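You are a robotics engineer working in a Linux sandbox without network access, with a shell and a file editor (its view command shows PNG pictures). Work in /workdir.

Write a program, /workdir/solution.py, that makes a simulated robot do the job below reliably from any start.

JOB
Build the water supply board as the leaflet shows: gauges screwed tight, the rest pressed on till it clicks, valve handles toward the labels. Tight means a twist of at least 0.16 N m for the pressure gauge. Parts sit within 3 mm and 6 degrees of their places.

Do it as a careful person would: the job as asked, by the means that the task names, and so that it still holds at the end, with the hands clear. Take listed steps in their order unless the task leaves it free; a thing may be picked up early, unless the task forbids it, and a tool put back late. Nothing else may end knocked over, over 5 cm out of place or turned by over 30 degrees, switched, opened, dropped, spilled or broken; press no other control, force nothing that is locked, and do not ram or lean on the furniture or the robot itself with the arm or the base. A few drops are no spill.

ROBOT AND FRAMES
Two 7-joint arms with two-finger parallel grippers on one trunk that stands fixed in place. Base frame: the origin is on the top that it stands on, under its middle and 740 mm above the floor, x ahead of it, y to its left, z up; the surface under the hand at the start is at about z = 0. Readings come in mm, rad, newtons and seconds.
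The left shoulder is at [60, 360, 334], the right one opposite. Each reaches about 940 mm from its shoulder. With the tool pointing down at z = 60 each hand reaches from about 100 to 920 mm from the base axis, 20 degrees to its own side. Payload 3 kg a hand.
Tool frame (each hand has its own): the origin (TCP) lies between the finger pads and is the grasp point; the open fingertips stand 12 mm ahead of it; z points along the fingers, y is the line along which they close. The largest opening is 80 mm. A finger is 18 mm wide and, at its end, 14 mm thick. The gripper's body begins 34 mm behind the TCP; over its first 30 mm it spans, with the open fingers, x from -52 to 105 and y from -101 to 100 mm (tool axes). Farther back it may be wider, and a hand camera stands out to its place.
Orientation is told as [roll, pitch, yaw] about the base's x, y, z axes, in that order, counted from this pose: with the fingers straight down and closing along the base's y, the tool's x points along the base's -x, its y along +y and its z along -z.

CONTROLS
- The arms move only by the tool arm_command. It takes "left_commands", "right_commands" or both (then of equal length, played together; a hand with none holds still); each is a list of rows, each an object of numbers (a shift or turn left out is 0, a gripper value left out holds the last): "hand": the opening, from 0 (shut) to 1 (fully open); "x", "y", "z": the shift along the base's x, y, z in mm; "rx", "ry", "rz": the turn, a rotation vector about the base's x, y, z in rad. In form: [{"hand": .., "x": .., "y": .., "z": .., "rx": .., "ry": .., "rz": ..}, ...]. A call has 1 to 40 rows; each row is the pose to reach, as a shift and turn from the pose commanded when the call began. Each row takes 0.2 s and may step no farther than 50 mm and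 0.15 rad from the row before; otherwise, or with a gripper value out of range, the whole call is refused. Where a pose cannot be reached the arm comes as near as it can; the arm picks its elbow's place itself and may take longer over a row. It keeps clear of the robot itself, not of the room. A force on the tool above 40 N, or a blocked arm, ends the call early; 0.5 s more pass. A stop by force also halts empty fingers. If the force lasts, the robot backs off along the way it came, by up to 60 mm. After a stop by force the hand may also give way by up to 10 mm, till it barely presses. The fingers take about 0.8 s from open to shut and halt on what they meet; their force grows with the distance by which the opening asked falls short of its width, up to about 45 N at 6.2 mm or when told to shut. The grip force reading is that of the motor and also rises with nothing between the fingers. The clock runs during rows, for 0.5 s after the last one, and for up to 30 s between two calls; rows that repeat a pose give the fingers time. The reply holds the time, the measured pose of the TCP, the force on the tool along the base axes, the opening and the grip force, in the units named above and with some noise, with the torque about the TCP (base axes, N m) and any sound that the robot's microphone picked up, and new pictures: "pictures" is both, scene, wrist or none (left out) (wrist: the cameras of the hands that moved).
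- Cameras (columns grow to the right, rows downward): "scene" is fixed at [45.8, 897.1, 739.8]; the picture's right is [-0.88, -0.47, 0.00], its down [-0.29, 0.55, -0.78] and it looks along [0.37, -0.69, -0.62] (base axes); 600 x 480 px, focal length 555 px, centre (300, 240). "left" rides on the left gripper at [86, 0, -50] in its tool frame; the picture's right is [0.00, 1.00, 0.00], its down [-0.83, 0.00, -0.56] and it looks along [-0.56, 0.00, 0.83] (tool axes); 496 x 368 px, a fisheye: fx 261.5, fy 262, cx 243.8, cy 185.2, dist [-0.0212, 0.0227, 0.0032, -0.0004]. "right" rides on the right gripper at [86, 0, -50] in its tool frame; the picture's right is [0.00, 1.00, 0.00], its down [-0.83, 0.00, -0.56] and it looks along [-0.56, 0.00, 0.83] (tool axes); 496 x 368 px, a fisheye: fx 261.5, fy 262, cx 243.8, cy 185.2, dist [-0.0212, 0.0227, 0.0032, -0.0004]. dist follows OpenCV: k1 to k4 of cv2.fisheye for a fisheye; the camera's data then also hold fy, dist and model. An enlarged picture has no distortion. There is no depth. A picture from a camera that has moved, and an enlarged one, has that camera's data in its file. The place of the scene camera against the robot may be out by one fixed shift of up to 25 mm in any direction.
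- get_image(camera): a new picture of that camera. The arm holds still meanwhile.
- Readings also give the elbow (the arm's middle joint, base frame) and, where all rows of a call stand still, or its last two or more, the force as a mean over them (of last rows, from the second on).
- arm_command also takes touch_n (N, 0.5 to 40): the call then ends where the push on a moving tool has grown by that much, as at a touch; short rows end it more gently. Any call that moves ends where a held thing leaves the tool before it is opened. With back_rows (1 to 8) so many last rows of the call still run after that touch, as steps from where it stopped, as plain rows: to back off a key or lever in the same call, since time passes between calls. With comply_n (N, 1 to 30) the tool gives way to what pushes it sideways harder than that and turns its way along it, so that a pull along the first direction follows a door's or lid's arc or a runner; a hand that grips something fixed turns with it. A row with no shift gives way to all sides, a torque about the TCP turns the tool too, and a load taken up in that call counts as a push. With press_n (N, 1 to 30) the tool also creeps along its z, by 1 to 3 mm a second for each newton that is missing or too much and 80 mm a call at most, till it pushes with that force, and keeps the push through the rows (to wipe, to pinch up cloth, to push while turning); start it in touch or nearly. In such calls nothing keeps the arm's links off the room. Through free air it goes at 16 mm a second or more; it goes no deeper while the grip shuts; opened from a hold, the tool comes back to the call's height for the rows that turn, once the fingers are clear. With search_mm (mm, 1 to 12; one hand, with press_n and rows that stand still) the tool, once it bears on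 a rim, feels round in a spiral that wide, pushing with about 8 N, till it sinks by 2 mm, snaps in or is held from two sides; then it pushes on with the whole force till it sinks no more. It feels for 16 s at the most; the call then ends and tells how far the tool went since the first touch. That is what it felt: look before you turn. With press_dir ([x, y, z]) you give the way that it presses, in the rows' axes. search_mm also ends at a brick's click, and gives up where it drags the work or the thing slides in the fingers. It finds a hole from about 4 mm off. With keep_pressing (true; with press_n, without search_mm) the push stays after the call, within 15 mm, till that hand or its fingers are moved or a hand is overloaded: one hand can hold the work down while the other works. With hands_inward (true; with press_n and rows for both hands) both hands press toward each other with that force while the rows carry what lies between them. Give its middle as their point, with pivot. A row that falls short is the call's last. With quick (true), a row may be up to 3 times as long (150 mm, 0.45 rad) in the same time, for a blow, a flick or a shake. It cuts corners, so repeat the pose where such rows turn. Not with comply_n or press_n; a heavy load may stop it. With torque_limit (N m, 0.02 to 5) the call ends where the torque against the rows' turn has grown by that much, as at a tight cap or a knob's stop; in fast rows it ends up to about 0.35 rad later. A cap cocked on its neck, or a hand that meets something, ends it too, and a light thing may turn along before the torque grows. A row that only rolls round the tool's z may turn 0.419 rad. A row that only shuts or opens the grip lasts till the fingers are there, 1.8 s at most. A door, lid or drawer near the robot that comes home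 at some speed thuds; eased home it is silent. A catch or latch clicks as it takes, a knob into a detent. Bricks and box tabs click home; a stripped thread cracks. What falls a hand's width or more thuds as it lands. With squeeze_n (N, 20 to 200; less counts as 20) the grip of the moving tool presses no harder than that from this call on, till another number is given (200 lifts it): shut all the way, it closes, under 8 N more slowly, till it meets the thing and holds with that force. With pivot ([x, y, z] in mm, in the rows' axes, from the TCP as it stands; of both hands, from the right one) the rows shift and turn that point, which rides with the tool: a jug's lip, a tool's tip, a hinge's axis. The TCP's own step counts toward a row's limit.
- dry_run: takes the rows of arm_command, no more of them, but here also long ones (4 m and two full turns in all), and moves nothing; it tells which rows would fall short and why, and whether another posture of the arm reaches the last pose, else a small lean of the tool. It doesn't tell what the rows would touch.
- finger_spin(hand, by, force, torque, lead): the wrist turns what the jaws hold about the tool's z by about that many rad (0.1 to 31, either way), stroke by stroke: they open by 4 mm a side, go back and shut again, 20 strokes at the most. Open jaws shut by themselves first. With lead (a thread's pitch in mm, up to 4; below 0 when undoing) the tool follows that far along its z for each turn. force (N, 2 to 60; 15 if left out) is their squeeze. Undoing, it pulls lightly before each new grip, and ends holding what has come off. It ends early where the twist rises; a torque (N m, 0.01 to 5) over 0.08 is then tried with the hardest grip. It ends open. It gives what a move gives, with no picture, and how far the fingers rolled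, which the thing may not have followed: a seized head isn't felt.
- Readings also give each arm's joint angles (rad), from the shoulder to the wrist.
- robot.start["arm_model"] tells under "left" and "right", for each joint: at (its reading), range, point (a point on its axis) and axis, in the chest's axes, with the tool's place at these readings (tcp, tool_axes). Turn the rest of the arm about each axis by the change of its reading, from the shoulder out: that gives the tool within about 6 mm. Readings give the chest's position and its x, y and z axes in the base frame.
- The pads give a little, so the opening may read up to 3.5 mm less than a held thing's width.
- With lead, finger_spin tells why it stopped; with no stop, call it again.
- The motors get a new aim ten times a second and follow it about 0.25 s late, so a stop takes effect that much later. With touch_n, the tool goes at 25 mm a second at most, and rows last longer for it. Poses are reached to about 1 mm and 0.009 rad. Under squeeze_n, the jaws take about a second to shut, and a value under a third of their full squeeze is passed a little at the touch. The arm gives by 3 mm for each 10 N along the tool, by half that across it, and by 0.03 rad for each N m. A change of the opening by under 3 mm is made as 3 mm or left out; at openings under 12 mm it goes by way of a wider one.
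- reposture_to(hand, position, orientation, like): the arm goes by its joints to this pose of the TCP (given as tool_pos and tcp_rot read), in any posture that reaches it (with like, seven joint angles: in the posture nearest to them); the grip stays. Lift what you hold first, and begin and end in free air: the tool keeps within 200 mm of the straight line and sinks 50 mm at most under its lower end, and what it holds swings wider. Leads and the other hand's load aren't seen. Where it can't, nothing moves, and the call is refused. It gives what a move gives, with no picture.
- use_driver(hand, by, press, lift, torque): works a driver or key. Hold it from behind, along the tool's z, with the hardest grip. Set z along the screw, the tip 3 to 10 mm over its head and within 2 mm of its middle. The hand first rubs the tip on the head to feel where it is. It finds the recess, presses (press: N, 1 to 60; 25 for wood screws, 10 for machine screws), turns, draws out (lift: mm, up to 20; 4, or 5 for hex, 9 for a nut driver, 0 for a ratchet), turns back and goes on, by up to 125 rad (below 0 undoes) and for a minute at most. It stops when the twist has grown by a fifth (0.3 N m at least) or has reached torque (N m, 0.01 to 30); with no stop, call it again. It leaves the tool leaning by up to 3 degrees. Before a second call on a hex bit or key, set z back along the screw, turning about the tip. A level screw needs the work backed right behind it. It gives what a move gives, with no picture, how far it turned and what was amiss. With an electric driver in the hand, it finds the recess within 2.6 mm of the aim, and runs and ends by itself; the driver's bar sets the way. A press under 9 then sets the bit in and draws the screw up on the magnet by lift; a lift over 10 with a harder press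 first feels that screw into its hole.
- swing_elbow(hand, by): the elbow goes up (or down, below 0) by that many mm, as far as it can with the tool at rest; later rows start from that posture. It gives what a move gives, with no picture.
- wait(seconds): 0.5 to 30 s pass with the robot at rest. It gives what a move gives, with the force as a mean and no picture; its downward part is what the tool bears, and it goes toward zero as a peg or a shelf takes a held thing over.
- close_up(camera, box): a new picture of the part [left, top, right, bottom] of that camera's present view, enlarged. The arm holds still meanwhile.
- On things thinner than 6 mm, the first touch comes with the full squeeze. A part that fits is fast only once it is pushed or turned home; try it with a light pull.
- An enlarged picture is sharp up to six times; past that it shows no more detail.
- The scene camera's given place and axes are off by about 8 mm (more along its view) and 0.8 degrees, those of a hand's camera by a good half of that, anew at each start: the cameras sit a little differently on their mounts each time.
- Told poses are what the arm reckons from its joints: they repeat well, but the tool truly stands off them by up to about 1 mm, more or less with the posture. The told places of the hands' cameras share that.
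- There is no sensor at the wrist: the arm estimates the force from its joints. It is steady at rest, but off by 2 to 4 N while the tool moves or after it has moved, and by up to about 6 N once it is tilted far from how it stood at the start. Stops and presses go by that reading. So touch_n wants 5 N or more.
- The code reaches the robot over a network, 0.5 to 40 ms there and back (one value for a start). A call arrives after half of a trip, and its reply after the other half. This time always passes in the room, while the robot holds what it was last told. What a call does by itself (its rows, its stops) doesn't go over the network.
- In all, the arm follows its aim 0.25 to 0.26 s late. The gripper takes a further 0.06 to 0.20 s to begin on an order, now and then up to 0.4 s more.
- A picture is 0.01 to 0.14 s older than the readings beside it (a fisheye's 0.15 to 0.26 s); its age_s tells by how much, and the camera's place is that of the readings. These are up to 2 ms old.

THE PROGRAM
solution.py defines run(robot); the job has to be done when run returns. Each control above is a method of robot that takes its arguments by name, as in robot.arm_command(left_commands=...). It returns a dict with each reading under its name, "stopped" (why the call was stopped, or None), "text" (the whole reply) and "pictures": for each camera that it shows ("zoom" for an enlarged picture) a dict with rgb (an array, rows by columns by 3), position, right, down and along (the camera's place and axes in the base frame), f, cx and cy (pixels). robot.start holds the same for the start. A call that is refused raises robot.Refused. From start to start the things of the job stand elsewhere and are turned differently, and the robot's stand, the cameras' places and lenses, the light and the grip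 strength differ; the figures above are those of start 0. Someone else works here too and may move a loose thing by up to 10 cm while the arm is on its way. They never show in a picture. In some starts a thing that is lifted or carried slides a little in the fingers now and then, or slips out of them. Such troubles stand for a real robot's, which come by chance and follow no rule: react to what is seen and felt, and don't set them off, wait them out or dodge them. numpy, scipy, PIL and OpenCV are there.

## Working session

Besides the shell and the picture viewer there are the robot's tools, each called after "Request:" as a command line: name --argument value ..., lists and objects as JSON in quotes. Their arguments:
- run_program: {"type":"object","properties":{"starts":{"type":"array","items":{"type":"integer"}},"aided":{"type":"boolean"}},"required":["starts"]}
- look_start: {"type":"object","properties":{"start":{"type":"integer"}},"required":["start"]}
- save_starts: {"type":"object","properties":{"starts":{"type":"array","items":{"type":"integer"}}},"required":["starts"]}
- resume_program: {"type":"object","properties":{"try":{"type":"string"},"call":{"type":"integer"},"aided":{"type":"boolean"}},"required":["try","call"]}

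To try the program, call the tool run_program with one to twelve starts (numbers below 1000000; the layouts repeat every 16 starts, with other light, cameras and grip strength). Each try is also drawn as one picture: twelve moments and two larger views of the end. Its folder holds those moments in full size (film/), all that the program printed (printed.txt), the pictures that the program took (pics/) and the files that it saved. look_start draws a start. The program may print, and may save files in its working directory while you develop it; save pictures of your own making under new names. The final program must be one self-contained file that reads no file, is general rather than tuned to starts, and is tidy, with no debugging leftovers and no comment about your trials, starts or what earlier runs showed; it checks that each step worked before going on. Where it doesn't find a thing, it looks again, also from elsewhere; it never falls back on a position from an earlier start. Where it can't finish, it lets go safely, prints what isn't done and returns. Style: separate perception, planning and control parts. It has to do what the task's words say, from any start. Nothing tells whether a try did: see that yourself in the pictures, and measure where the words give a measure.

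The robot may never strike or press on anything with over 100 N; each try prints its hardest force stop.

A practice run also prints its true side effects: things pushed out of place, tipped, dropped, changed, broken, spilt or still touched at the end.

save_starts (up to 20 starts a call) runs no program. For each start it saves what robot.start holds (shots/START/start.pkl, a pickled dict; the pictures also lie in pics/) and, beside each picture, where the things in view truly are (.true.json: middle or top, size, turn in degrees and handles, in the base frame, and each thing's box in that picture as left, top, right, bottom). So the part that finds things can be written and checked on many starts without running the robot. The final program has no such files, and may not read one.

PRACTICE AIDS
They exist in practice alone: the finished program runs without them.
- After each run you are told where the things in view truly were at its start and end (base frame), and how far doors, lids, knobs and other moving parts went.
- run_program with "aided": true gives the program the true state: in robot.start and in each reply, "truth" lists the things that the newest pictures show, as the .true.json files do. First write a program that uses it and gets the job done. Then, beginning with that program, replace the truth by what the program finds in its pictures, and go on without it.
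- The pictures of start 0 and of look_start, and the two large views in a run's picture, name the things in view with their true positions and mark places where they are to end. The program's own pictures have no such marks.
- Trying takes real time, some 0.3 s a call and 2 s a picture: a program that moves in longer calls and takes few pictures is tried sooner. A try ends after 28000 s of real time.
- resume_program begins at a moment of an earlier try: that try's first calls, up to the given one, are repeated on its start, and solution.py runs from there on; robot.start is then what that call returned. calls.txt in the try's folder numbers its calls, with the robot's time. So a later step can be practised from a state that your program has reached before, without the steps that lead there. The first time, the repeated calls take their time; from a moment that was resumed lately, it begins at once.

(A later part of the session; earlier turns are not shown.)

```bash
cd /workdir; sed -n 1,330p src/40_planning.py
```

```text
# ======================================================================================================
# Planning
# ======================================================================================================

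class Bench:
    """What is known of the workplace."""

    def __init__(self, board):
        self.board = board
        self.pegboard = NOTHING
        self.loose = []
        self.fitted = {}

    def seat(self, place):
        return self.board @ shift(ROW_X[place.row], 0, CLIP_FLOOR) @ place.seat

    def missing(self, kind):
        """How many parts of a kind are still needed and not yet found."""
        needed = sum(place.kind is kind and place not in self.fitted for place in PLACES)
        return max(0, needed - sum(part.kind is kind for part in self.loose))

    def furniture(self):
        return (LEAFLET + NEXT_BENCH).moved(self.board)

    def things(self, but=()):
        """All that lies on the bench."""
        parts = [part for part in [*self.fitted.values(), *self.loose] if part not in but]
        return sum((part.body for part in parts), (BOARD_BASE + BOARD_LABELS).moved(self.board) + self.pegboard)

    def obstacles(self, but=()):
        return self.things(but) + self.furniture() + BENCH_TOP.moved(self.board)

    def to_edge(self, points):
        """How far each point is inside the bench's edge."""
        flat = carry(inverse(self.board), points)[..., :2]
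        return np.minimum(flat - BENCH_LOW, BENCH_HIGH - flat).min(-1)

    def hazard(self, points):
        """How likely a part that falls from each point is to tumble off the bench, from 0 to about 1."""
        return np.exp(-self.to_edge(points).clip(-30) / (points[..., 2].clip(30) ** 1.5 / 11))

    def finished(self):
        """The parts as they will stand on the finished board."""
        return sum((place.kind.body.moved(self.seat(place)) for place in PLACES), NOTHING)

    def grid(self, pitch, border):
        """Points spread over the bench top."""
        xs, ys = (np.linspace(low + border, high - border, int(round((high - low - 2 * border) / pitch)) + 1)
                  for low, high in zip(BENCH_LOW, BENCH_HIGH))
        return carry(self.board, np.array([(x, y, 0) for y in ys for x in xs]))


JOINT_WEIGHT = np.array([1.2, 1.2, 0.8, 0.8, 0.5, 0.5, 0.3])
HOME = np.array([0.0, -0.45, 0.0, 2.2, 0.0, 1.35, 0.0])
PARKED = np.array([0.45, -0.3, -1.3, 1.9, 0.0, 1.44, 0.0])
ROOM_LOW, ROOM_HIGH = np.array([-330, -880, 0]), np.array([950, 880, 1150])
MARGIN = 12


def joint_distance(a, b):
    return np.linalg.norm((a - b) * JOINT_WEIGHT, axis=-1)


def binding(joints):
    """How near a posture is to those that the robot shuns: the forearm on its side, with the wrist straight or the
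    elbow folded."""
    straight, folded = ramp(np.abs(joints[..., 5]), 0.7, 0.4), ramp(joints[..., 3], 2.7, 2.86)
    return ramp(np.abs(np.sin(joints[..., 4])), 0.65, 0.85) * np.maximum(straight, folded)


def strain(joints):
    """How awkward a posture is: joints near their ends, or the elbow and the forearm twisted."""
    twisted = 0.25 * joints[..., 2] ** 2 + 0.1 * joints[..., 4] ** 2
    return (0.15 / (to_end(joints) + 0.02)).sum(-1) + twisted + binding(joints)


@dataclass
class Way:
    """Poses for the tool to go straight through, and the posture in which the arm starts on them."""
    poses: list
    posture: np.ndarray
    cost: float


class Space:
    """The room of one arm while the other rests. In transit all of the arm stays above the floor height."""

    def __init__(self, hand, bench, obstacles, other_joints=PARKED, floor=68):
        self.hand, self.bench, self.floor = hand, bench, floor
        solids = (obstacles + MAST + FEET[OTHER[hand]]).solids
        self.tall = Body(s for s in solids if s.corners[:, 2].max() > floor)
        self.low = Body(s for s in solids if floor / 2 < s.corners[:, 2].max() <= floor)
        self.other = ball_centres(OTHER[hand], other_joints)
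        self.load, self.middle = np.zeros((0, 3)), None

    def beside(self, other_joints):
        space = copy.copy(self)
        space.other = ball_centres(OTHER[self.hand], other_joints)
        return space

    def carrying(self, kind, grasp):
        space = copy.copy(self)
        space.load, space.middle = (carry(inverse(grasp.local), points) for points in (kind.samples, kind.middle))
        return space

    def room(self, joints, in_transit=True):
        """For each posture, the least distance from the arm to anything; at work, the hand doesn't count."""
        centres = np.concatenate([ball_centres(self.hand, joints), carry(tool_pose(self.hand, joints), self.load)], 1)
        radii, links = np.r_[BALL_RADII, [10] * len(self.load)], np.r_[BALL_LINKS, [8] * len(self.load)]
        chosen = links < (9 if in_transit else 8)
        centres, radii, links = centres[:, chosen], radii[chosen], links[chosen]
        gaps = np.minimum((centres - ROOM_LOW).min(-1), (ROOM_HIGH - centres).min(-1))
        floor = self.floor - MARGIN if in_transit else self.floor / 2 - MARGIN
        gaps[:, links > 2] = np.minimum(gaps, centres[..., 2] - floor)[:, links > 2]
        for mine, body in ((links > 0, self.tall), (links > 4, FEET[self.hand]),
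                           (links == 8, COLUMNS) if in_transit else (links > 2, self.low)):
            gaps[:, mine] = np.minimum(gaps[:, mine], body.distance(centres[:, mine], 120))
        for mine, theirs, their_radii in ((links >= 7, centres[:, links <= 3], radii[links <= 3]),
                                          (links > 2, self.other[None], BALL_RADII)):
            apart = np.linalg.norm(centres[:, mine, None] - theirs[:, None], axis=-1) - their_radii
            gaps[:, mine] = np.minimum(gaps[:, mine], apart.min(-1))
        return (gaps - radii).min(1)

    def load_at(self, joints):
        return carry(tool_pose(self.hand, joints), self.middle)

    def lowered(self, joints, ends, along, chance):
        """The postures, changed to hold the load low between the ends, and more or less toward the bench's middle."""
        start, goal = self.load_at(ends)
        targets = start + along * (goal - start)
        targets += chance.uniform(0, 0.6, along.shape) ** 2 * (self.bench.board[:3, 3] - targets)
        targets += chance.normal(0, 50, targets.shape)
        targets[:, 2] = self.floor + 25 + chance.exponential(60, len(targets))
        for _ in range(5):
            at = self.load_at(joints)
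            slope = np.stack([self.load_at(joints + 0.01 * step) - at for step in np.eye(7)], -1) / 0.01
            joints = joints + np.einsum('nij,nj->ni', np.linalg.pinv(slope), targets - at).clip(-0.3, 0.3)
        return joints

    def step_costs(self, nodes):
        """The cost of the step between each two postures: its length, and what a slip on the way would risk."""
        costs = joint_distance(nodes[:, None], nodes) + 0.2
        if self.middle is not None:
            line = self.load_at(np.linspace(nodes[:, None], nodes, 7))
            hazards = self.bench.hazard((line[1:] + line[:-1]) / 2)
            lengths = np.linalg.norm(np.diff(line, axis=0), axis=-1) + 10 * costs
            costs += (hazards * lengths).sum(0) / 15
        return costs

    def reach(self, poses, near, from_transit=True):
        """The best way for the tool to go straight through the poses, or None."""
        options = postures(self.hand, poses[0])
        if len(options):
            options = options[self.room(options, from_transit) > (MARGIN if from_transit else MARGIN / 2)]
        if not len(options):
            return None
        latest, cost = options, strain(options)
        for T in poses[1:]:
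            further = postures(self.hand, T, 144)
            if not len(further):
                return None
            steps = joint_distance(latest[:, None], further)
            latest = further[steps.argmin(1)]
            blocked = (steps.min(1) > 0.8) | (self.room(latest, in_transit=False) < MARGIN / 2)
            cost = cost + strain(latest) / len(poses) + 100 * blocked
        cost = np.where(cost < 10, cost + joint_distance(options, near), np.inf)
        return Way(poses, options[cost.argmin()], cost.min()) if cost.min() < np.inf else None

    def route(self, start, goal, chance, direct=True):
        """Postures to pass through, the goal last, or None."""
        ends = np.array([start, goal])
        tight = self.room(ends) - 2

        def free(a, b):
            steps = np.linspace(a, b, int(joint_distance(a, b) / 0.03) + 3)
            margin = (tight + 40 * joint_distance(steps[:, None], ends)).min(1).clip(None, MARGIN)
            return (self.room(steps) > margin).all()

        if direct and self.middle is None and free(start, goal):
            return [goal]
        for scatter in (0.15, 0.3, 0.45, 0.6):
            along, homeward = chance.uniform(-0.3, 1.3, (250, 1)).clip(0, 1), chance.uniform(0, 1, (250, 1))
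            vias = start + along * (goal - start)
            vias += homeward * (HOME - vias) * (0.5, 1, 1, 1, 1, 1, 0) + chance.normal(0, scatter, vias.shape)
            if self.middle is not None:
                low = np.arange(250) % 5 > 0
                vias[low] = self.lowered(vias[low], ends, along[low], chance)
            vias = vias.clip(JOINT_LOW + 0.15, JOINT_HIGH - 0.15)
            vias = vias[(self.room(vias) > 2 * MARGIN) & (binding(vias) < 0.7)]
            nodes = np.concatenate([ends, vias[:45 if self.middle is None else 80]])
            costs = self.step_costs(nodes)
            costs[0, 1] *= direct
            way = shortest_way(nodes, costs, free)
            if way:
                return way
        return None


def shortest_way(nodes, costs, free):
    """The nodes that lead most cheaply from the first to the second, in steps that are free; or None."""
    checked = set()
    for _ in range(200):
        before = dijkstra(costs, indices=0, return_predecessors=True)[1]
        if before[1] < 0:
            break
        way = [1]
        while way[0]:
            way.insert(0, before[way[0]])
        for a, b in zip(way, way[1:]):
            if (a, b) not in checked and not free(nodes[a], nodes[b]):
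                costs[a, b] = costs[b, a] = 0
                break
            checked.add((a, b))
        else:
            return list(nodes[way[1:]])
    return None


def plan_look(space, near, points, distance, blockers, earlier=(), azimuths=range(0, 360, 30), elevations=(56, 72)):
    """A posture from which the hand's camera sees the points, from another side than the earlier eyes did."""
    target, options = points.mean(0), []
    for azimuth, elevation in itertools.product(azimuths, elevations):
        level = carry(turn(UP, azimuth * DEG), EX)
        outward = level * np.cos(elevation * DEG) + UP * np.sin(elevation * DEG)
        eye = target + distance * outward
        if eye[0] < 70:
            continue
        apart = min([angle_between(outward, other - target) for other in earlier], default=np.pi)
        fault = 12 * blockers.blocks(eye, points).mean() + 8 * ramp(apart, 55 * DEG, 10 * DEG)
        for roll in (0, 50, -50):
            camera = pose(eye, axes_from(-outward, np.cross(level, UP))) @ turn(UP, roll * DEG)
            options.append((fault + abs(roll) / 100, camera @ inverse(CAMERA_MOUNT)))
    best = (np.inf, None)
    for fault, T in sorted(options, key=lambda option: option[0]):
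        way = space.reach([T], near) if fault + 1 < best[0] else None
        if way and fault + way.cost < best[0]:
            best = (fault + way.cost, way.posture)
    return best[1]


@dataclass(eq=False)
class Grasp:
    """The tool's pose in a part's frame, the point that the fingers shut on and the width that they find there.

    The fingers come down turned by the skew, and as a rule turn the part straight as they shut.
    """
    local: np.ndarray
    point: tuple
    width: float
    upright: bool = False
    merit: float = 0.0
    spare: float = 12.0
    skew: float = 0.0

    @property
    def opening(self):
        return self.width + self.spare + 24 * abs(self.skew)

    def tool(self, part):
        T = part.pose @ self.local
        if not self.skew:
            return T
        pivot = carry(part.pose, self.point)
        return pose(pivot) @ turn(UP, self.skew) @ pose(-pivot) @ T


@lru_cache(maxsize=None)
def hand_skin(opening):
    """Points on the fingers, and on the rest of the hand."""
    solids = hand_body(opening).solids
    return Body(solids[:4]).skin(6), Body(solids[4:]).skin(14)


def clearance(poses, points, obstacles, reach):
    """For each pose, the least distance from the points to the obstacles; below zero it is only rough."""
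    room = obstacles.distance(carry(poses, points[::11]), reach).min(1)
    room[room > 0] = obstacles.distance(carry(poses[room > 0], points), reach).min(1)
    return room


def hand_room(poses, opening, obstacles):
    """For each tool pose, the least distance to the obstacles from the fingers and from the rest of the hand."""
    rooms = [clearance(poses.reshape(-1, 4, 4), points, obstacles, 15) for points in hand_skin(round(opening))]
    return np.reshape(rooms, (2, *poses.shape[:-2]))


def upright_grasps(kind):
    """The grasps from above by which a part can be fitted.

    Those are best that show the camera a valve's handle. On a header the hand may lean, to give the arm room.
    """
    point, width = kind.upright
    yaws, leans = (range(-165, 181, 15), [0]) if kind in FITTINGS else ((0, 180), (0, 20, -20))
    return [Grasp(pose(point) @ turn(EY, lean * DEG) @ turn(UP, (yaw + 180) * DEG) @ FINGERS_DOWN, point, width, True,
                  10.0 - abs(lean) / 7 - (0 if kind.is_round else abs(yaw) / 90)) for yaw in yaws for lean in leans]


@lru_cache(maxsize=64)
def side_grasps(kind, up):
    """All other grasps that come down steeply enough on a part, in whose frame the vertical is up.

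    For a header those are far the best by which it can be set upright.
    """
    angles = np.arange(0, 360, 7.5) * DEG
    rays = np.stack([np.cos(angles), np.sin(angles), 0 * angles], 1)
    across = [(np.cross(UP, ray), ray * np.sin(lean) + UP * np.cos(lean))
              for ray in rays[::2] for lean in angles[:25:2]]
    along = [(UP, ray) for ray in rays]
    grasps = []
    for holds, ways in ((kind.grips, across), (kind.pinches, along)):
        ways = [(closing, outward) for closing, outward in ways
                if outward @ up > np.cos(50 * DEG) and abs(closing @ up) < np.sin(33 * DEG)]
        for (point, width, merit), (closing, outward), flip, rise in itertools.product(
                holds, ways, (1, -1), (3.5, 7, 10)):
            local = pose(point + rise * outward, axes_from(-outward, flip * np.cross(outward, closing)))
            merit -= 0.035 * rise ** 2 + 3 * angle_between(outward, up) + 4 * abs(closing @ up)
            merit -= 15 * (kind not in FITTINGS and outward[2] < np.cos(50 * DEG))
            grasps.append(Grasp(local, point, width, merit=merit))
    return grasps


def cramped_grasps(part, obstacles):
    """Grasps for a lying part in a tight spot, found by varying those that leave the most room for their lean."""
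    chance, up = np.random.default_rng(0), unit(part.pose[2, :3] * (1, 1, 0))
    low, high = np.array([(-55 * DEG, 55 * DEG), (-28 * DEG, 28 * DEG), (3, 10), (-5, 5)]).T
    holds = [(hold, UP) for hold in part.kind.grips] + [(hold, np.cross(up, UP)) for hold in part.kind.pinches]
    for ((point, width, _), across), flip in itertools.product(holds, (1, -1)):
        level = pose(point, axes_from(-up, flip * across))
```

```bash
cd /workdir; sed -n 331,700p src/40_planning.py
```

```text
        trials = chance.uniform(low, high, (300, 4))
        for _ in range(6):
            grasps = [Grasp(level @ turn(EY, lean) @ shift(aside, 0, -rise), point, width, skew=skew,
                            merit=-4 * abs(skew) - 0.2 * rise) for lean, skew, rise, aside in trials]
            fingers, rest = hand_room(np.array([grasp.tool(part) for grasp in grasps]), width + 15, obstacles)
            merits = np.minimum(np.minimum(fingers + 2, rest), 6) + [0.3 * grasp.merit for grasp in grasps]
            order = np.argsort(-merits)
            best = order[np.sort(np.unique(np.round(trials[order, 0] / (3 * DEG)), return_index=True)[1])][:10]
            if merits[best[0]] < -12:
                break
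            scatter = chance.normal(0, 0.07, (len(best), 15, 4)) * (high - low)
            trials = np.r_[trials[best], (trials[best, None] + scatter).reshape(-1, 4).clip(low, high)]
        yield from (grasps[k] for k in best)


def candidate_grasps(part, obstacles):
    """Batches of grasps for a resting part, the plainest first."""
    def sound(grasps):
        """Skewed fingers at the very end of a part would only push it away."""
        return [grasp for grasp in grasps if grasp.local[2, 3] > 2]

    plain = [grasp for grasp in upright_grasps(part.kind) if grasp.tool(part)[2, 2] < -np.cos(62 * DEG)]
    plain += side_grasps(part.kind, tuple(part.pose[2, :3].round(2)))
    yield plain
    if part.kind in FITTINGS and abs(part.pose[2, 2]) < 0.6:
        yield [replace(grasp, skew=skew) for grasp in sound(plain) for skew in (-18 * DEG, 18 * DEG)]
        yield sound(cramped_grasps(part, obstacles))
        yield [replace(grasp, skew=skew) for grasp in sound(plain) for skew in (-35 * DEG, 35 * DEG)]


def above(T, height=45):
    """The pose from which the tool comes down to another: as straight above it as the pads allow."""
    closing = T[:3, 1]
    return pose(height * unit(UP - closing[2] * closing)) @ T


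def free_grasps(part, obstacles, grasps, is_wanted):
    """Those of the grasps that are wanted and for which the hand has room, best first."""
    body, found = part.body, []
    for opening in {round(grasp.opening) for grasp in grasps}:
        group = [grasp for grasp in grasps if round(grasp.opening) == opening]
        poses = np.array([grasp.tool(part) for grasp in group])
        rest = clearance(poses, hand_skin(0)[1], obstacles, 13)
        group, poses, rest = list(itertools.compress(group, rest > 2)), poses[rest > 2], rest[rest > 2]
        for spare in (12, 7) if group else ():
            points = hand_skin(round(replace(group[0], spare=spare).opening))[0]
            fingers = clearance(poses, points, obstacles, 4)
            merits = 1.2 * np.minimum(fingers, 3.3) + 0.4 * np.minimum(rest, 12) + 0.25 * spare
            found += [replace(group[k], merit=group[k].merit + merits[k], spare=spare)
                      for k in np.flatnonzero(fingers > 0.8)]
    for grasp in filter(is_wanted, sorted(found, key=lambda grasp: -grasp.merit)):
        T = grasp.tool(part)
        descent = np.array([above(T, height) for height in (8, 16, 24, 33, 45)])
        if ((hand_room(T, grasp.opening + 6 - grasp.spare, body) > (1, 3)).all()
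                and hand_room(descent, grasp.opening, body).min() > grasp.spare / 6
                and hand_room(descent, grasp.opening, obstacles).min() > 0.8):
            yield grasp


def taking_grasps(grasps, held, margin=2.0):
    """Those of the grasps by which the other hand can take over a part so held, best first.

    Fingers that close across the giver's are best: between them the two pairs of pads set the part straight.
    """
    if not grasps:
        return []
    poses = inverse(held.local) @ np.array([grasp.local for grasp in grasps])
    giver = hand_body(held.width) + Body(hand_body(held.width + 12).solids[:4])
    fingers, rest = np.min([hand_room(shift(z=-away) @ poses @ shift(z=-back), opening, giver)
                            for opening, back, away in ((grasps[0].width, 0, 0), (grasps[0].width, 0, -20),
                                                        (grasps[0].opening, 0, 0), (grasps[0].opening, 20, 0))], 0)
    merits = (np.minimum(fingers, 4) + 0.2 * np.minimum(rest, 15) - 5 * np.abs(poses[:, 1, 1])
              + [grasp.merit for grasp in grasps])
    return [grasps[k] for k in np.argsort(-merits, kind='stable') if fingers[k] > margin and rest[k] > 3 * margin]


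ENTRIES = np.array([height * UP for height in (15, 40, 65)]
                   + [carry(turn(UP, bearing * DEG), offset) for offset in ((90, 0, 40), (90, 0, 65), (170, 0, 45))
                      for bearing in range(0, 360, 45)])


def plan_way_down(space, T, opening, obstacles, near=HOME):
    """A clear way down to a tool pose, or None. It starts low and well inside the bench's edge, where the arm can
    swing with the space's load."""
    over = above(T)
    if not space.reach([over, T], near, from_transit=False):
        return None
    faults = space.bench.hazard(carry(over, space.middle) + ENTRIES) + np.linalg.norm(ENTRIES, axis=1) / 2000
    for offset in ENTRIES[np.argsort(faults)]:
        line = np.array([pose(share * offset) @ over for share in np.linspace(1, 0.15, 7)])
        room = np.r_[hand_room(line, opening, obstacles), [obstacles.distance(carry(line, space.load)).min(1)]]
        needed = 3 + np.linspace(1, 0, 7) * np.hypot(*offset[:2]) / 40
        way = (room > needed).all() and space.reach([line[0], over, T], near)
        if way:
            return way
    return None


def plan_seatings(bench, space, grasp, place, near=HOME):
    """Ways to bring a held part down on its place."""
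    obstacles = bench.obstacles([bench.fitted.get(place)]) + KEEP_OFF
    space = space.carrying(place.kind, grasp)
    for yaw in range(0, 360, 30) if place.kind.is_round else (0,):
        T = bench.seat(place) @ turn(UP, yaw * DEG) @ grasp.local
        has_room = hand_room(T, grasp.opening, obstacles).min() > 1.5
        way = has_room and plan_way_down(space, T, grasp.opening, obstacles, near)
        if way:
            yield way


def seating_grasps(bench, place):
    """For each hand, the upright grasps with which it reaches a place most at ease."""
    grasps, found = upright_grasps(place.kind), {}
    for hand in HANDS:
        space = Space(hand, bench, bench.obstacles())
        costs = np.array([min((way.cost for way in plan_seatings(bench, space, grasp, place)), default=np.inf)
                          for grasp in (grasps[:1] if place.kind.is_round else grasps)])
        found[hand] = list(itertools.compress(grasps, itertools.cycle(costs < costs.min() + 1.6)))
    return found


@dataclass
class Pick:
    hand: str
    part: Part
    grasp: Grasp
    way: Way

    def resembles(self, other):
        move, rotation = difference(self.way.poses[-1], other.way.poses[-1])
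        return self.hand == other.hand and np.linalg.norm(move) < 12 and np.linalg.norm(rotation) < 20 * DEG


def plan_picks(bench, part, obstacles, finals=None):
    """Ways to pick up a part, best first.

    With finals, the grasps by which each hand can fit it, only those that are one of them or lead to one.
    """
    def attitude(hand, grasp):
        return hand, grasp.point, grasp.upright, *grasp.tool(part)[:3, :2].round(3).flat

    def serves(hand, grasp):
        if attitude(hand, grasp) in out_of_reach:
            return False
        if finals is None:
            return True
        if grasp.upright:
            return any(np.allclose(grasp.local, final.local) for final in finals[hand])
        alike = (hand, *grasp.local[2].round(1), np.linalg.norm(grasp.local[:2, 3]).round(1))
        if alike not in passable:
            passable[alike] = part.kind in FITTINGS and bool(taking_grasps(finals[OTHER[hand]], grasp))
        return passable[alike]

    spaces = {hand: Space(hand, bench, obstacles) for hand in HANDS if from_arm(hand, part.centre) < 930}
    obstacles, passable, out_of_reach = obstacles + KEEP_OFF, {}, set()
    nearby = obstacles.near(part.centre, 330)
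    for grasps in candidate_grasps(part, nearby):
        useful = free_grasps(part, nearby, grasps, lambda grasp: any(serves(hand, grasp) for hand in spaces))
        for grasp in itertools.islice(useful, 150):
            ways = {hand: plan_way_down(spaces[hand].carrying(part.kind, grasp), grasp.tool(part), grasp.opening,
                                        obstacles) for hand in spaces if serves(hand, grasp)}
            out_of_reach.update(attitude(hand, grasp) for hand, way in ways.items() if not way)
            for hand in sorted(filter(ways.get, ways), key=lambda hand: ways[hand].cost):
                yield Pick(hand, part, grasp, ways[hand])


def from_arm(hand, points):
    return np.linalg.norm((points - arm_base(hand)[:3, 3])[..., :2], axis=-1)


def nearer_hand(point):
    return 'left' if point[1] > 0 else 'right'


@lru_cache(maxsize=256)
def gets_shut_in(bench, part):
    """Whether a loose fitting would be in the way of the finished board, or hard to reach beside it."""
    finished = bench.finished()
    gap = finished.distance(carry(part.pose, part.kind.samples), 200).min()
    if part.kind not in FITTINGS or gap > 150:
        return False
    obstacles = bench.obstacles(bench.loose) + (finished + bench.furniture()).grown(6)
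    return gap < 10 or not any(plan_picks(bench, part, obstacles))


@dataclass
class Meeting:
    giving: Way
    taking: Way
    grasp: Grasp


STAND_OFF = shift(z=-70)
BACKWARD = np.linspace(np.eye(4), STAND_OFF, 4)


def plan_meetings(bench, giver, kind, held, finals, near):
    """Ways for the hands to meet over the bench, so that the other takes a part upright; best first."""
    taker, obstacles = OTHER[giver], bench.obstacles()
    spots = bench.grid(90, 130)
    over_board = BOARD_BASE.moved(bench.board).distance(spots) < 40
    faults = np.abs(spots - (380, 0, 0)) @ (1 / 250, 1 / 300, 0) + 1.2 * over_board
    faults += 10 * ((bench.furniture() + TRUNK).distance(spots, 150) < 130)
    options, grasps = [], taking_grasps(finals, held) or taking_grasps(finals, held, 0.8)
    for (rank, grasp), k, yaw, tip, height in itertools.product(
            enumerate(grasps[:4]), np.argsort(faults)[:8], (0, 30, -30, 60, -60), (0, 25, -25), (120, 160, 240)):
        spot = spots[k] + height * UP
        fault = faults[k] + 0.6 * rank + abs(yaw) / 90 + abs(tip) / 60 + 10 * bench.hazard(spot)
        options.append((fault, grasp, pose(spot) @ turn(UP, yaw * DEG) @ turn(EX, tip * DEG)))
    options.sort(key=lambda option: option[0])
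    spaces = {hand: Space(hand, bench, obstacles) for hand in HANDS}
    spaces[giver] = spaces[giver].carrying(kind, held)
    for batch in range(0, len(options), 60):
        found = []
        for fault, grasp, spot in options[batch:batch + 60]:
            a, b = held.local[:3, 2], grasp.local[:3, 2]
            between = pose(grasp.local[:3, 3], axes_from(a + b + 0.01 * held.local[:3, 0], a - b))
            T = spot @ pose(axes=axes_from(-UP, -SIDE[giver] * EY)) @ inverse(between)
            giving = (all(hand_room(T @ each.local @ BACKWARD, each.opening, obstacles).min() > MARGIN
                          for each in (held, grasp))
                      and spaces[giver].reach([T @ held.local, T @ held.local @ STAND_OFF], near))
            taking = giving and spaces[taker].beside(giving.posture).reach(
                [T @ grasp.local @ STAND_OFF, T @ grasp.local], HOME)
            if taking:
                found.append((fault + giving.cost + taking.cost, Meeting(giving, taking, grasp)))
        yield from (meeting for _, meeting in sorted(found, key=lambda entry: entry[0])[:3])


def resting_poses(kind, grasp):
    """Poses over the origin in which to let go of a held part: standing or lying, whichever leaves the tool the
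    more upright, and else leaning more and more toward how it hangs from the upright tool."""
    outward = -grasp.local[:3, 2]
    rests = kind.rests
    if kind.is_round:
        rests = [rest @ turn(UP, heading(rest[2]) - heading(outward)) for rest in rests
                 if not 0.2 < abs(rest[2, 2]) < 0.9]
    rest = max(rests, key=lambda rest: rest[2, :3] @ outward)
    lean = carry(rest, outward)
    for share in (0, 0.2, 0.4, 1):
        attitude = turn(unit(np.cross(lean, UP)), share * angle_between(lean, UP)) @ rest
        T = attitude @ pose(-kind.middle)
        T = shift(z=-carry(T, kind.body.corners())[:, 2].min()) @ T
        if hand_room(T @ grasp.local, grasp.opening, BENCH_TOP)[1] > 4:
            yield T


def plan_put_downs(bench, space, kind, grasp, rest, start, finals):
    """Ways to lay a held part so on a free spot of the bench: those first from where it can go to its place."""
    spots, obstacles = bench.grid(45, 110), bench.obstacles() + KEEP_OFF
    around = bench.things() + bench.finished() + bench.furniture() + TRUNK
    room = around.distance(spots + 12 * UP, 110)
    cramped = ramp((bench.furniture() + MAST).distance(spots + 12 * UP, 200), 170, 0)
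    space = space.carrying(kind, grasp)
    pickers = [hand for hand in HANDS if finals[hand if rest[2, 2] > 0.7 else OTHER[hand]]] or HANDS
    farthest = np.maximum(from_arm(space.hand, spots), np.min([from_arm(hand, spots) for hand in pickers], 0))
    awkward = ramp(COLUMNS.distance(spots, 300), 260, 60) + 4 * ramp(farthest, 730, 900)
    hazard = bench.hazard(spots + 100 * UP)
    faults = np.linalg.norm(spots - start, axis=1) / 20 + 80 * (cramped + awkward) + 300 * hazard
    spare = []
    for gap, spot in itertools.product((15, 5), spots[np.argsort(faults - room)]):
        ways = []
        for yaw in range(0, 360, 30):
            T = pose(spot) @ turn(UP, yaw * DEG) @ rest
            tool, samples = T @ grasp.local, carry(T, kind.samples)
            if (around.distance(samples).min() > gap and bench.to_edge(samples).min() > 50
                    and hand_room(tool, grasp.opening, obstacles)[1] > 4):
                ways.append(plan_way_down(space, tool, grasp.opening, obstacles))
        for way in sorted(filter(None, ways), key=lambda way: way.cost)[:2]:
            laid = Part(kind, way.poses[-1] @ inverse(grasp.local))
            picks = plan_picks(bench, laid, bench.obstacles() + bench.finished(), finals)
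            if len(spare) > 11 or (any(picks) and not gets_shut_in(bench, laid)):
                yield way
            else:
                spare.append(way)
    yield from spare
```

```bash
cd /workdir; cat src/50_control.py
```

```text
# ======================================================================================================
# Control
# ======================================================================================================

MOST_ROWS = 40


class Setback(Exception):
    """A step didn't go as planned. where is the spot that needs another look, if there is one."""

    def __init__(self, message, where=None):
        super().__init__(message)
        self.where = where


class Refusal(Setback):
    """The robot refused a call."""


class Rig:
    """The robot, its latest readings, and the number of clicks that it has heard."""

    def __init__(self, robot):
        self.robot, self.readings, self.clicks, self.arms = robot, dict(robot.start), 0, {}
        self.arms = {hand: Arm(self, hand) for hand in HANDS}

    def call(self, control, **arguments):
        try:
            reply = getattr(self.robot, control)(**arguments)
        except self.robot.Refused as refusal:
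            raise Refusal(f'{control} was refused: {refusal}') from refusal
        self.readings.update(reply)
        self.clicks += any(sound in str(reply.get('heard')) for sound in ('snap', 'click'))
        for arm in self.arms.values():
            arm.check_hold(str(reply.get('stopped')))
        return reply

    def body(self):
        return sum((arm_body(arm.hand, arm.joints) + hand_body(arm.opening).moved(arm.pose)
                    for arm in self.arms.values()), TRUNK)


class Arm:
    """One arm with its hand and camera, and the kind of part that it holds, by which grasp."""

    def __init__(self, rig, hand):
        self.rig, self.hand = rig, hand
        self.load, self.grasp = None, None
        self.trail, self.way = [], None
        self.calibration, self.chance = Calibration(), np.random.default_rng(0)
        self.lens = View(rig.call('get_image', camera=hand)['pictures'][hand], np.eye(4), self.calibration)

    def reading(self, name):
        return np.array(self.rig.readings[f'{self.hand}_{name}'], float)

    @property
    def pose(self):
        axes = Rotation.from_euler('xyz', self.reading('tcp_rot')).as_matrix()
        return pose(self.reading('tool_pos'), axes) @ FINGERS_DOWN

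    @property
    def joints(self):
        return self.reading('joint angles')

    @property
    def opening(self):
        return float(self.reading('grip_width'))

    @property
    def part(self):
        return Part(self.load, self.pose @ inverse(self.grasp.local))

    def picture(self, scenery=NOTHING):
        reply = self.rig.call('get_image', camera=self.hand)
        return View(reply['pictures'][self.hand], self.pose, self.calibration, self.rig.body() + scenery)

    def sight(self, scenery=NOTHING):
        """The camera as it now stands, without a new picture."""
        self.lens.tool, self.lens.cover = self.pose, self.rig.body() + scenery
        self.lens.update()
        return self.lens

    def close_up(self, centre, half, scenery=NOTHING):
        """A picture of all within half of a point, enlarged unless that fills the view."""
        middle = self.sight().project(centre).clip(20, self.lens.size - 20)
        radius = self.lens.focal[0] * np.arctan(half / np.linalg.norm(centre - self.lens.eye))
        if radius > 175:
            return self.picture(scenery)
        box = np.r_[(middle - radius).clip(0, None), np.minimum(middle + radius, self.lens.size)]
        reply = self.rig.call('close_up', camera=self.hand, box=[int(round(edge)) for edge in box])
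        return View(reply['pictures']['zoom'], self.pose, self.calibration, self.rig.body() + scenery)

    def check_hold(self, stopped):
        if self.load and (self.opening < 3 or f'({self.hand} hand): the held thing left' in stopped):
            lost, self.load = self.part, None
            raise Setback(f'the {lost.kind.name} slipped out of the {self.hand} hand', lost.centre)

    def command(self, rows, **options):
        return self.rig.call('arm_command', **{f'{self.hand}_commands': rows}, **options)

    def rows(self, path, step):
        """Rows that lead the tool straight through the poses, at most step apart."""
        start, rows = self.pose, []
        for a, b in zip([start, *path], path):
            move, rotation = difference(a, b)
            count = int(max(np.linalg.norm(move), 200 * np.linalg.norm(rotation)) / step) + 1
            for share in np.arange(1, count + 1) / count:
                T = pose(share * move + a[:3, 3]) @ turn(rotation, share) @ pose(axes=a[:3, :3])
                values = np.concatenate(difference(start, T)).tolist()
                rows.append(dict(zip(('x', 'y', 'z', 'rx', 'ry', 'rz'), values)))
        return rows

    def can_follow(self, path):
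        reply = self.rig.call('dry_run', **{f'{self.hand}_commands': self.rows(path, 30)})
        return not any('fall short' in key for key in reply)

    def short_of(self, T):
        return np.linalg.norm(T[:3, 3] - self.pose[:3, 3])

    def move(self, *path, step=20):
        """Goes straight through the poses in free air. A jolt as it lifts off something doesn't end that."""
        for _ in range(4):
            start, rows = self.pose, self.rows(path, step)
            stopped = self.command(rows + rows[-1:])['stopped']
            if stopped and rows[0]['z'] > 1 and self.short_of(start) < 4:
                continue
            if stopped and 'force' in stopped and rows[-1]['z'] < 1:
                raise Setback(f'the {self.hand} hand ran into something')
            if stopped or self.short_of(path[-1]) < 1.5:
                break
            path = path[-1:]
        if self.short_of(path[-1]) > 8:
            raise Setback(f'the {self.hand} hand was held up')

    def feel(self, T, force=8):
        """Goes slowly toward a pose, till it touches something. Returns how far it stopped short."""
        self.command(self.rows([T], max(2.5, self.short_of(T) / 36)), touch_n=force)
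        return self.short_of(T)

    def rise_to(self, height):
        self.move(shift(z=height - self.pose[2, 3]) @ self.pose)

    def leave(self):
        """Goes back up the way by which it came down."""
        if self.way:
            entry, over, _ = self.way.poses
            lifted = above(self.pose, max(0.0, over[2, 3] - self.pose[2, 3]))
            self.move(lifted, pose(entry[:3, 3], lifted[:3, :3]))
            self.way = None

    def travel(self, space, goal):
        """Goes by its joints to a posture. Returns whether it got there."""
        for attempt in range(4):
            route = space.route(self.joints, goal, self.chance, direct=attempt == 0)
            if route is None:
                return False
            for start, end in zip([self.joints, *route], route):
                self.trail.append(self.joints)
                if not self.swing(start, end):
                    break
            else:
                return True
        return False

    def step_back(self):
        """Retraces its last swing. Returns whether there was one."""
        return bool(self.trail) and self.swing(self.joints, self.trail.pop())

    def swing(self, start, end):
        """Goes from one posture to another in short steps. Returns whether it could keep to that line."""
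        line = np.linspace(start, end, int(np.abs(end - start).max() / 0.8) + 2)
        for last, posture in zip(line, line[1:]):
            if np.ptp(ball_centres(self.hand, np.array([self.joints, last])), axis=0).max() > 55:
                return False
            T = tool_pose(self.hand, posture)
            try:
                reply = self.rig.call('reposture_to', hand=self.hand, position=T[:3, 3].tolist(),
                                      orientation=roll_pitch_yaw(T @ FINGERS_DOWN).tolist(), like=posture.tolist())
            except Refusal:
                if not self.glide(tool_pose(self.hand, np.linspace(last, posture, 6)[1:])):
                    return False
            else:
                if reply['stopped'] and self.short_of(T) > 10:
                    raise Setback(f'the {self.hand} arm was stopped: {reply["stopped"]}')
        return True

    def glide(self, poses):
        """Leads the tool through the poses with the elbow left to the robot, if it can. Returns whether it did."""
        path = list(poses)
        if len(self.rows(path, 29)) >= MOST_ROWS or not self.can_follow(path):
            return False
        self.move(*path, step=29)
        return True

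    def open(self, opening):
        self.load = None
        if abs(opening - self.opening) > 1.5:
            self.command([{'hand': min(opening / 80, 1.0)}])

    def shut(self):
        """Shuts the fingers with their whole force."""
        self.command([{'hand': 0.0}] * 2)

    def take(self, part, grasp):
        """Feels its way to a part, and grips it."""
        T = grasp.tool(part)
        if self.feel(T) > 2.5:
            raise Setback(f'the {self.hand} hand touched something on its way to the {part.kind.name}', part.centre)
        self.shut()
        width = self.opening
        if not -3.5 < width - grasp.width < 3.5 + 24 * abs(grasp.skew):
            self.open(grasp.opening)
            raise Setback(f'the {self.hand} hand shut to {width:.0f} mm on the {part.kind.name}', part.centre)
        if width > grasp.width + 3.5:
            grasp = replace(grasp, local=inverse(part.pose) @ T, width=width, upright=False)
        self.load, self.grasp = part.kind, replace(grasp, skew=0.0, spare=12.0)

    def let_go(self):
        """Lowers what it holds till that bears on something, lets go and rises clear."""
        start = self.pose
        self.feel(shift(z=-start[2, 3]) @ start, 10)
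        self.open(self.grasp.opening)
        self.move(pose(start[:3, 3], self.pose[:3, :3]))

    def press(self, force, seconds, **options):
        """Presses straight down."""
        self.command([{'z': 0.0}] * int(seconds / 0.2), press_n=force, press_dir=[0, 0, -1], **options)

    def shove(self, depth):
        """Adds a short push to a press, for what takes more than a steady press may give."""
        self.command([{'z': -depth}, {'z': -depth}, {'z': 3.0}])

    def ease(self):
        """Takes the push off what the tool bears on."""
        for _ in range(3):
            push = self.reading('force')[2]
            if push < 6:
                return
            self.command([{'z': 0.3 * (push - 2)}])

    def screw(self, angle, torque):
        """Screws what stands between the fingers in, or out. Returns how far it turned, and whether it got tight."""
        self.load, turned = None, 0.0
        for _ in range(4):
            reply = self.rig.call('finger_spin', hand=self.hand, by=angle - turned, force=20, torque=torque,
                                  lead=np.copysign(GAUGE_PITCH, angle))
            turned += np.copysign(float(reply.get('fingers rolled', 0)), angle)
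            if reply['stopped'] or abs(turned) > abs(angle) - 0.2:
                break
        return turned, 'rose to the torque' in reply['text']

    def twist(self, angle, torque):
        """Turns slowly about the vertical, unless that takes more than the torque."""
        T = self.pose
        T[:3] = np.c_[turn(UP, angle)[:3, :3] @ T[:3, :3], T[:3, 3]]
        self.command(self.rows([T], 4), torque_limit=torque)
```

```bash
cd /workdir; sed -n 1,300p src/60_job.py
```

```text
# ======================================================================================================
# The job
# ======================================================================================================

class Crew:
    """The two arms at the bench: one works while the other keeps out of the way."""

    def __init__(self, robot):
        self.rig = Rig(robot)
        self.arms, self.bench = self.rig.arms, None

    def space(self, arm):
        other = self.arms[OTHER[arm.hand]]
        if self.bench is None:
            return Space(arm.hand, None, NOTHING, other.joints, floor=360)
        obstacles = self.bench.obstacles() + (other.part.body if other.load else NOTHING)
        space = Space(arm.hand, self.bench, obstacles, other.joints)
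        return space.carrying(arm.load, arm.grasp) if arm.load else space

    def travel(self, arm, posture):
        return arm.travel(self.space(arm), posture)

    def park(self, arm):
        while joint_distance(arm.joints, PARKED) > 0.2 and not self.travel(arm, PARKED):
            if not arm.step_back():
                raise Setback(f'the {arm.hand} arm found no way to its rest')
        arm.trail.clear()

    def rest(self):
        for arm in self.arms.values():
            self.park(arm)

    def use(self, hand):
        self.park(self.arms[OTHER[hand]])
        return self.arms[hand]

    def can_start(self, arm, way):
        """Brings an arm to the start of a way. Returns whether it is there and can follow the way."""
        return self.travel(arm, way.posture) and arm.can_follow(way.poses[1:])

    def come_down(self, arm, ways):
        """Brings an arm over the end of the first way that it can follow. Returns that end, or None."""
        for way in itertools.islice(ways, 6):
            if self.can_start(arm, way):
                arm.way = way
                arm.move(way.poses[1])
                return way.poses[2]
        return None


class Scout:
    """Looks about, and keeps what is known of the bench up to date."""

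    def __init__(self, crew):
        self.crew, self.pitches = crew, itertools.cycle((210, 210, 170))

    @property
    def bench(self):
        return self.crew.bench

    def scenery(self):
        return self.bench.furniture() if self.bench else NOTHING

    def aim(self, arm, points, distance, earlier=(), blockers=NOTHING, **limits):
        """Brings the arm's camera to where it sees the points. Returns whether it could."""
        other = self.crew.arms[OTHER[arm.hand]]
        blockers += self.scenery() + TRUNK + arm_body(other.hand, other.joints)
        posture = plan_look(self.crew.space(arm), arm.joints, points, distance, blockers,
                            [view.eye for view in earlier], **limits)
        arm.open(80)
        return posture is not None and self.crew.travel(arm, posture)

    def get_bearings(self):
        """Finds the board, and learns from its labels how the cameras really sit."""
        for arm in self.crew.arms.values():
            arm.rise_to(max(430, arm.pose[2, 3]))
        for hand, (x, y) in itertools.product(HANDS, ((330, 0), (400, 200), (400, -200))):
            arm = self.crew.use(hand)
            if not self.aim(arm, np.array([(x, y, 0.0)]), 530, elevations=(72, 86)):
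                continue
            board = find_board(arm.picture())
            if board is None:
                continue
            self.crew.bench = Bench(board)
            views = [view for hand in HANDS for view in self.view_labels(self.crew.use(hand))]
            self.bench.board, scores = calibrate(board, views)
            if np.median(scores) > 0.6:
                return
            self.crew.bench = None
        raise Setback('the board was not found')

    def view_labels(self, arm):
        side, views = SIDE[arm.hand], []
        for y, distance, azimuth in ((0, 400, 180), (110, 210, 180), (-100, 210, 180), (-100, 210, 270),
                                     (0, 400, 270), (110, 210, 90), (0, 380, 90), (0, 210, 30)):
            centre = carry(self.bench.board, (-40, side * y, BOARD_TOP))
            if self.aim(arm, centre[None], distance, azimuths=[side * azimuth + k for k in (0, -20, 20)]):
                views.append(arm.close_up(centre, 0.68 * distance))
        return views

    def search(self, near=None):
        """Looks for the parts that are missing: near a point first, then all over the bench."""
        for around in ([] if near is None else [near]) + [None]:
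            if any(map(self.bench.missing, KINDS_OF_PART)):
                self.survey(around)

    def survey(self, around):
        """Looks over the bench, or over all near a point, square by square and from two sides."""
        bench, pitch = self.bench, next(self.pitches)
        centres = [centre + BOARD_TOP * UP for centre in bench.grid(pitch, pitch / 2)
                   if around is None or np.abs(centre - around)[:2].max() < 250]
        tiles = [Tile(centre, pitch / 2, bench.furniture() + TRUNK) for centre in centres]
        for hand in HANDS:
            for tile in sorted(tiles, key=lambda tile: -SIDE[hand] * tile.centre[1]):
                for _ in range(3 if SIDE[hand] * tile.centre[1] > -60 else 0):
                    if tile.is_seen() or not self.aim(self.crew.use(hand), tile.unseen(), 2 * pitch, tile.views,
                                                      elevations=(62, 78)):
                        break
                    arm = self.crew.arms[hand]
                    sight = arm.sight(self.scenery())
                    for other in tiles:
                        if other is tile or other.gains_by(sight):
                            other.add(arm.close_up(other.centre, other.half + 60, self.scenery()))
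        self.interpret([tile for tile in tiles if tile.views], around is None)

    def interpret(self, tiles, is_whole):
        """Brings the list of loose parts up to date from the tiles of a survey."""
        if not tiles:
            return
        bench = self.bench
        bench.loose = [part for part in bench.loose
                       if not (part.kind in FITTINGS and any(tile.holds(part.centre) for tile in tiles))]
        views = [view for tile in tiles for view in tile.views]
        centres = np.array([tile.centre for tile in tiles])
        middle = (centres.min(0) + centres.max(0)) / 2
        overview = Patch(middle, np.abs(centres - middle).max() + 200, 5, views, bench.things()).merge()
        if is_whole:
            found = find_pegboard(overview, views, BOARD_BASE.moved(bench.board) + bench.furniture())
            bench.pegboard = NOTHING if found is None else PEGBOARD.moved(found)
        bench.loose += find_parts(overview, views, bench.things(), filter(bench.missing, HEADERS.values()))
        for tile in tiles:
            bench.loose += tile.parts(views, bench.things(), FITTINGS)

    def examine(self, part, hand):
        """Looks at a loose part and its neighbours from close by. Returns the part as it is now known."""
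        bench, kind = self.bench, part.kind
        tile = Tile(part.centre, kind.radius + 45, NOTHING)
        standing = sum((other.body for other in bench.fitted.values()), NOTHING)
        for hand, distance in itertools.product((hand, OTHER[hand]), (210, 210, 310)):
            if len(tile.views) < 2:
                arm = self.crew.use(hand)
                if self.aim(arm, carry(part.pose, kind.samples), distance + kind.radius, tile.views, standing):
                    tile.add(arm.close_up(tile.centre, tile.half + 45, self.scenery()))
        if not tile.views:
            return part
        kinds = FITTINGS if kind in FITTINGS else [kind]
        bench.loose = [other for other in bench.loose if not (other.kind in kinds and tile.holds(other.centre))]
        found = tile.parts(tile.views, bench.things(), kinds)
        bench.loose += found
        alike = [other for other in found if other.kind is kind]
        if not alike:
            raise Setback(f'the {kind.name} is no longer where it was', part.centre)
        return min(alike, key=lambda other: np.linalg.norm(other.centre - part.centre))

    def recheck(self, arm, part):
        """Takes a last look at a loose part from just over it."""
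        view = arm.close_up(part.centre, part.kind.radius + 15, self.scenery())
        T, score = fit_pose(part.kind.body, part.pose, [view], self.bench.things([part]),
                            (3, 3, 0.3, 0.001, 0.001, 0.1), (4, 3, 2, 1.2))
        if score < 0.25:
            raise Setback(f'the {part.kind.name} has moved', part.centre)
        part.pose = T

    def check_grip(self, arm, *helpers):
        """Sees how the part really lies in a hand. Returns that hand's view of it, and whether that is sure."""
        part = arm.part
        views = [each.close_up(part.centre, part.kind.radius + 25) for each in (arm, *helpers)]
        T, score = fit_held(part, arm.pose, views, self.bench.things())
        if score > SURE_HOLD:
            arm.grasp = replace(arm.grasp, local=inverse(T) @ arm.pose)
        return views[0], score > SURE_HOLD

    def sight_seat(self, arm, place):
        """The pose that the held part is to get, as the hand's camera sees it from just over the place."""
        view, is_sure = self.check_grip(arm)
        if not is_sure:
            raise Setback(f'the {place.kind.name} sits badly in the {arm.hand} hand')
        seat = find_seat(self.bench, place, view, arm.part.body)
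        return seat @ turn(UP, heading((inverse(seat) @ arm.part.pose)[:3, 0])) if place.kind.is_round else seat

    def inspect(self, arm, place):
        """The pose of a place as the hand's camera sees it, and that of the part on it or None."""
        part = self.bench.fitted[place]
        view = arm.close_up(part.centre, part.kind.radius + 25)
        seat = find_seat(self.bench, place, view)
        return seat, find_seated(part.kind, seat, view, self.bench.things([part]))

    def review(self, places):
        """Looks at the board from well above it. Returns those of the places on which it misses the part."""
        doubtful = set(places)
        for hand, azimuth in itertools.product(HANDS, (180, 120)):
            if doubtful:
                arm, azimuths = self.crew.use(hand), [SIDE[hand] * azimuth + k for k in (0, -20, 20)]
                if self.aim(arm, self.bench.finished().centres, 450, azimuths=azimuths, elevations=(66, 78)):
                    doubtful = {place for place in doubtful if self.inspect(arm, place)[1] is None}
        return doubtful


class Handler:
    """Picks parts up, passes them from hand to hand and puts them down."""

    def __init__(self, crew, scout):
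        self.crew, self.scout, self.bench, self.tried = crew, scout, crew.bench, []

    def picks(self, part, finals=None):
        """Ways to pick a part up: those first that haven't been tried."""
        spare = []
        for pick in plan_picks(self.bench, part, self.bench.obstacles([part]), finals):
            times = sum(map(pick.resembles, self.tried))
            if times == 0:
                yield pick
            elif times == 1:
                spare.append(pick)
        yield from spare

    def fetch(self, place):
        """Gets a part for the place into a hand, held so that it can be fitted. Returns that arm."""
        finals = seating_grasps(self.bench, place)
        for _ in range(5):
            part = self.scout.examine(*self.choose(place.kind, finals))
            arm = self.pick_up(self.picks(part, finals))
            if arm:
                return arm if arm.grasp.upright else self.hand_over(arm, finals[OTHER[arm.hand]])
            self.make_room(part)
        raise Setback(f'no {place.kind.name} could be gripped')

    def choose(self, kind, finals):
        """The part to take next, and the hand to look at it with. Those near the board go while there is room."""
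        finished = self.bench.finished()

        def rank(part):
            failures = sum(np.linalg.norm(pick.part.centre - part.centre) < 25 for pick in self.tried)
            return failures, finished.distance(part.centre, 2000)

        parts = sorted((part for part in self.bench.loose if part.kind is kind), key=rank)
        if not parts:
            raise Setback(f'no {kind.name} was found')
        for part in parts:
            for pick in self.picks(part, finals):
                return part, pick.hand
        part = next(filter(self.first_to_move, parts), parts[0])
        return part, nearer_hand(part.centre)

    def pick_up(self, picks):
        """Lifts a part in the first of these ways that an arm can follow. Returns that arm, or None."""
        for pick in itertools.islice(picks, 6):
            self.tried.append(pick)
            arm, part = self.crew.use(pick.hand), pick.part
            arm.open(pick.grasp.opening)
            if self.crew.come_down(arm, [pick.way]) is not None:
                self.scout.recheck(arm, part)
                arm.move(above(pick.grasp.tool(part), 38))
                arm.take(part, pick.grasp)
                self.bench.loose.remove(part)
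                arm.leave()
                if pick.grasp.skew:
                    self.scout.check_grip(arm)
                return arm
        return None

    def hand_over(self, giver, finals):
        """Passes the part to the other hand, which takes it from above. Returns that arm."""
        crew, taker = self.crew, self.crew.arms[OTHER[giver.hand]]
        taker.open(finals[0].opening)
        meetings = plan_meetings(self.bench, giver.hand, giver.load, giver.grasp, finals, giver.joints)
        for meeting in itertools.islice(meetings, 8):
            if crew.can_start(giver, meeting.giving) and crew.can_start(taker, meeting.taking):
                break
            crew.park(taker)
        else:
            raise Setback('the hands found no way to meet')
        grasp, stand_off = meeting.grasp, taker.pose
        try:
            taker.move(taker.pose @ shift(z=20))
            _, is_sure = self.scout.check_grip(giver, taker)
            if not (is_sure and taking_grasps([grasp], giver.grasp, 0.3)):
                raise Setback(f'the {giver.load.name} has shifted too far to be passed on')
            taker.move(giver.part.pose @ grasp.local @ shift(z=-38))
            taker.take(giver.part, grasp)
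        except Setback:
            taker.move(taker.pose @ shift(z=-min(40.0, taker.short_of(stand_off))), stand_off)
            raise
        try:
            giver.open(giver.grasp.opening)
        finally:
            giver.command(giver.rows([giver.pose @ STAND_OFF], 20))
        crew.park(giver)
        return taker
```

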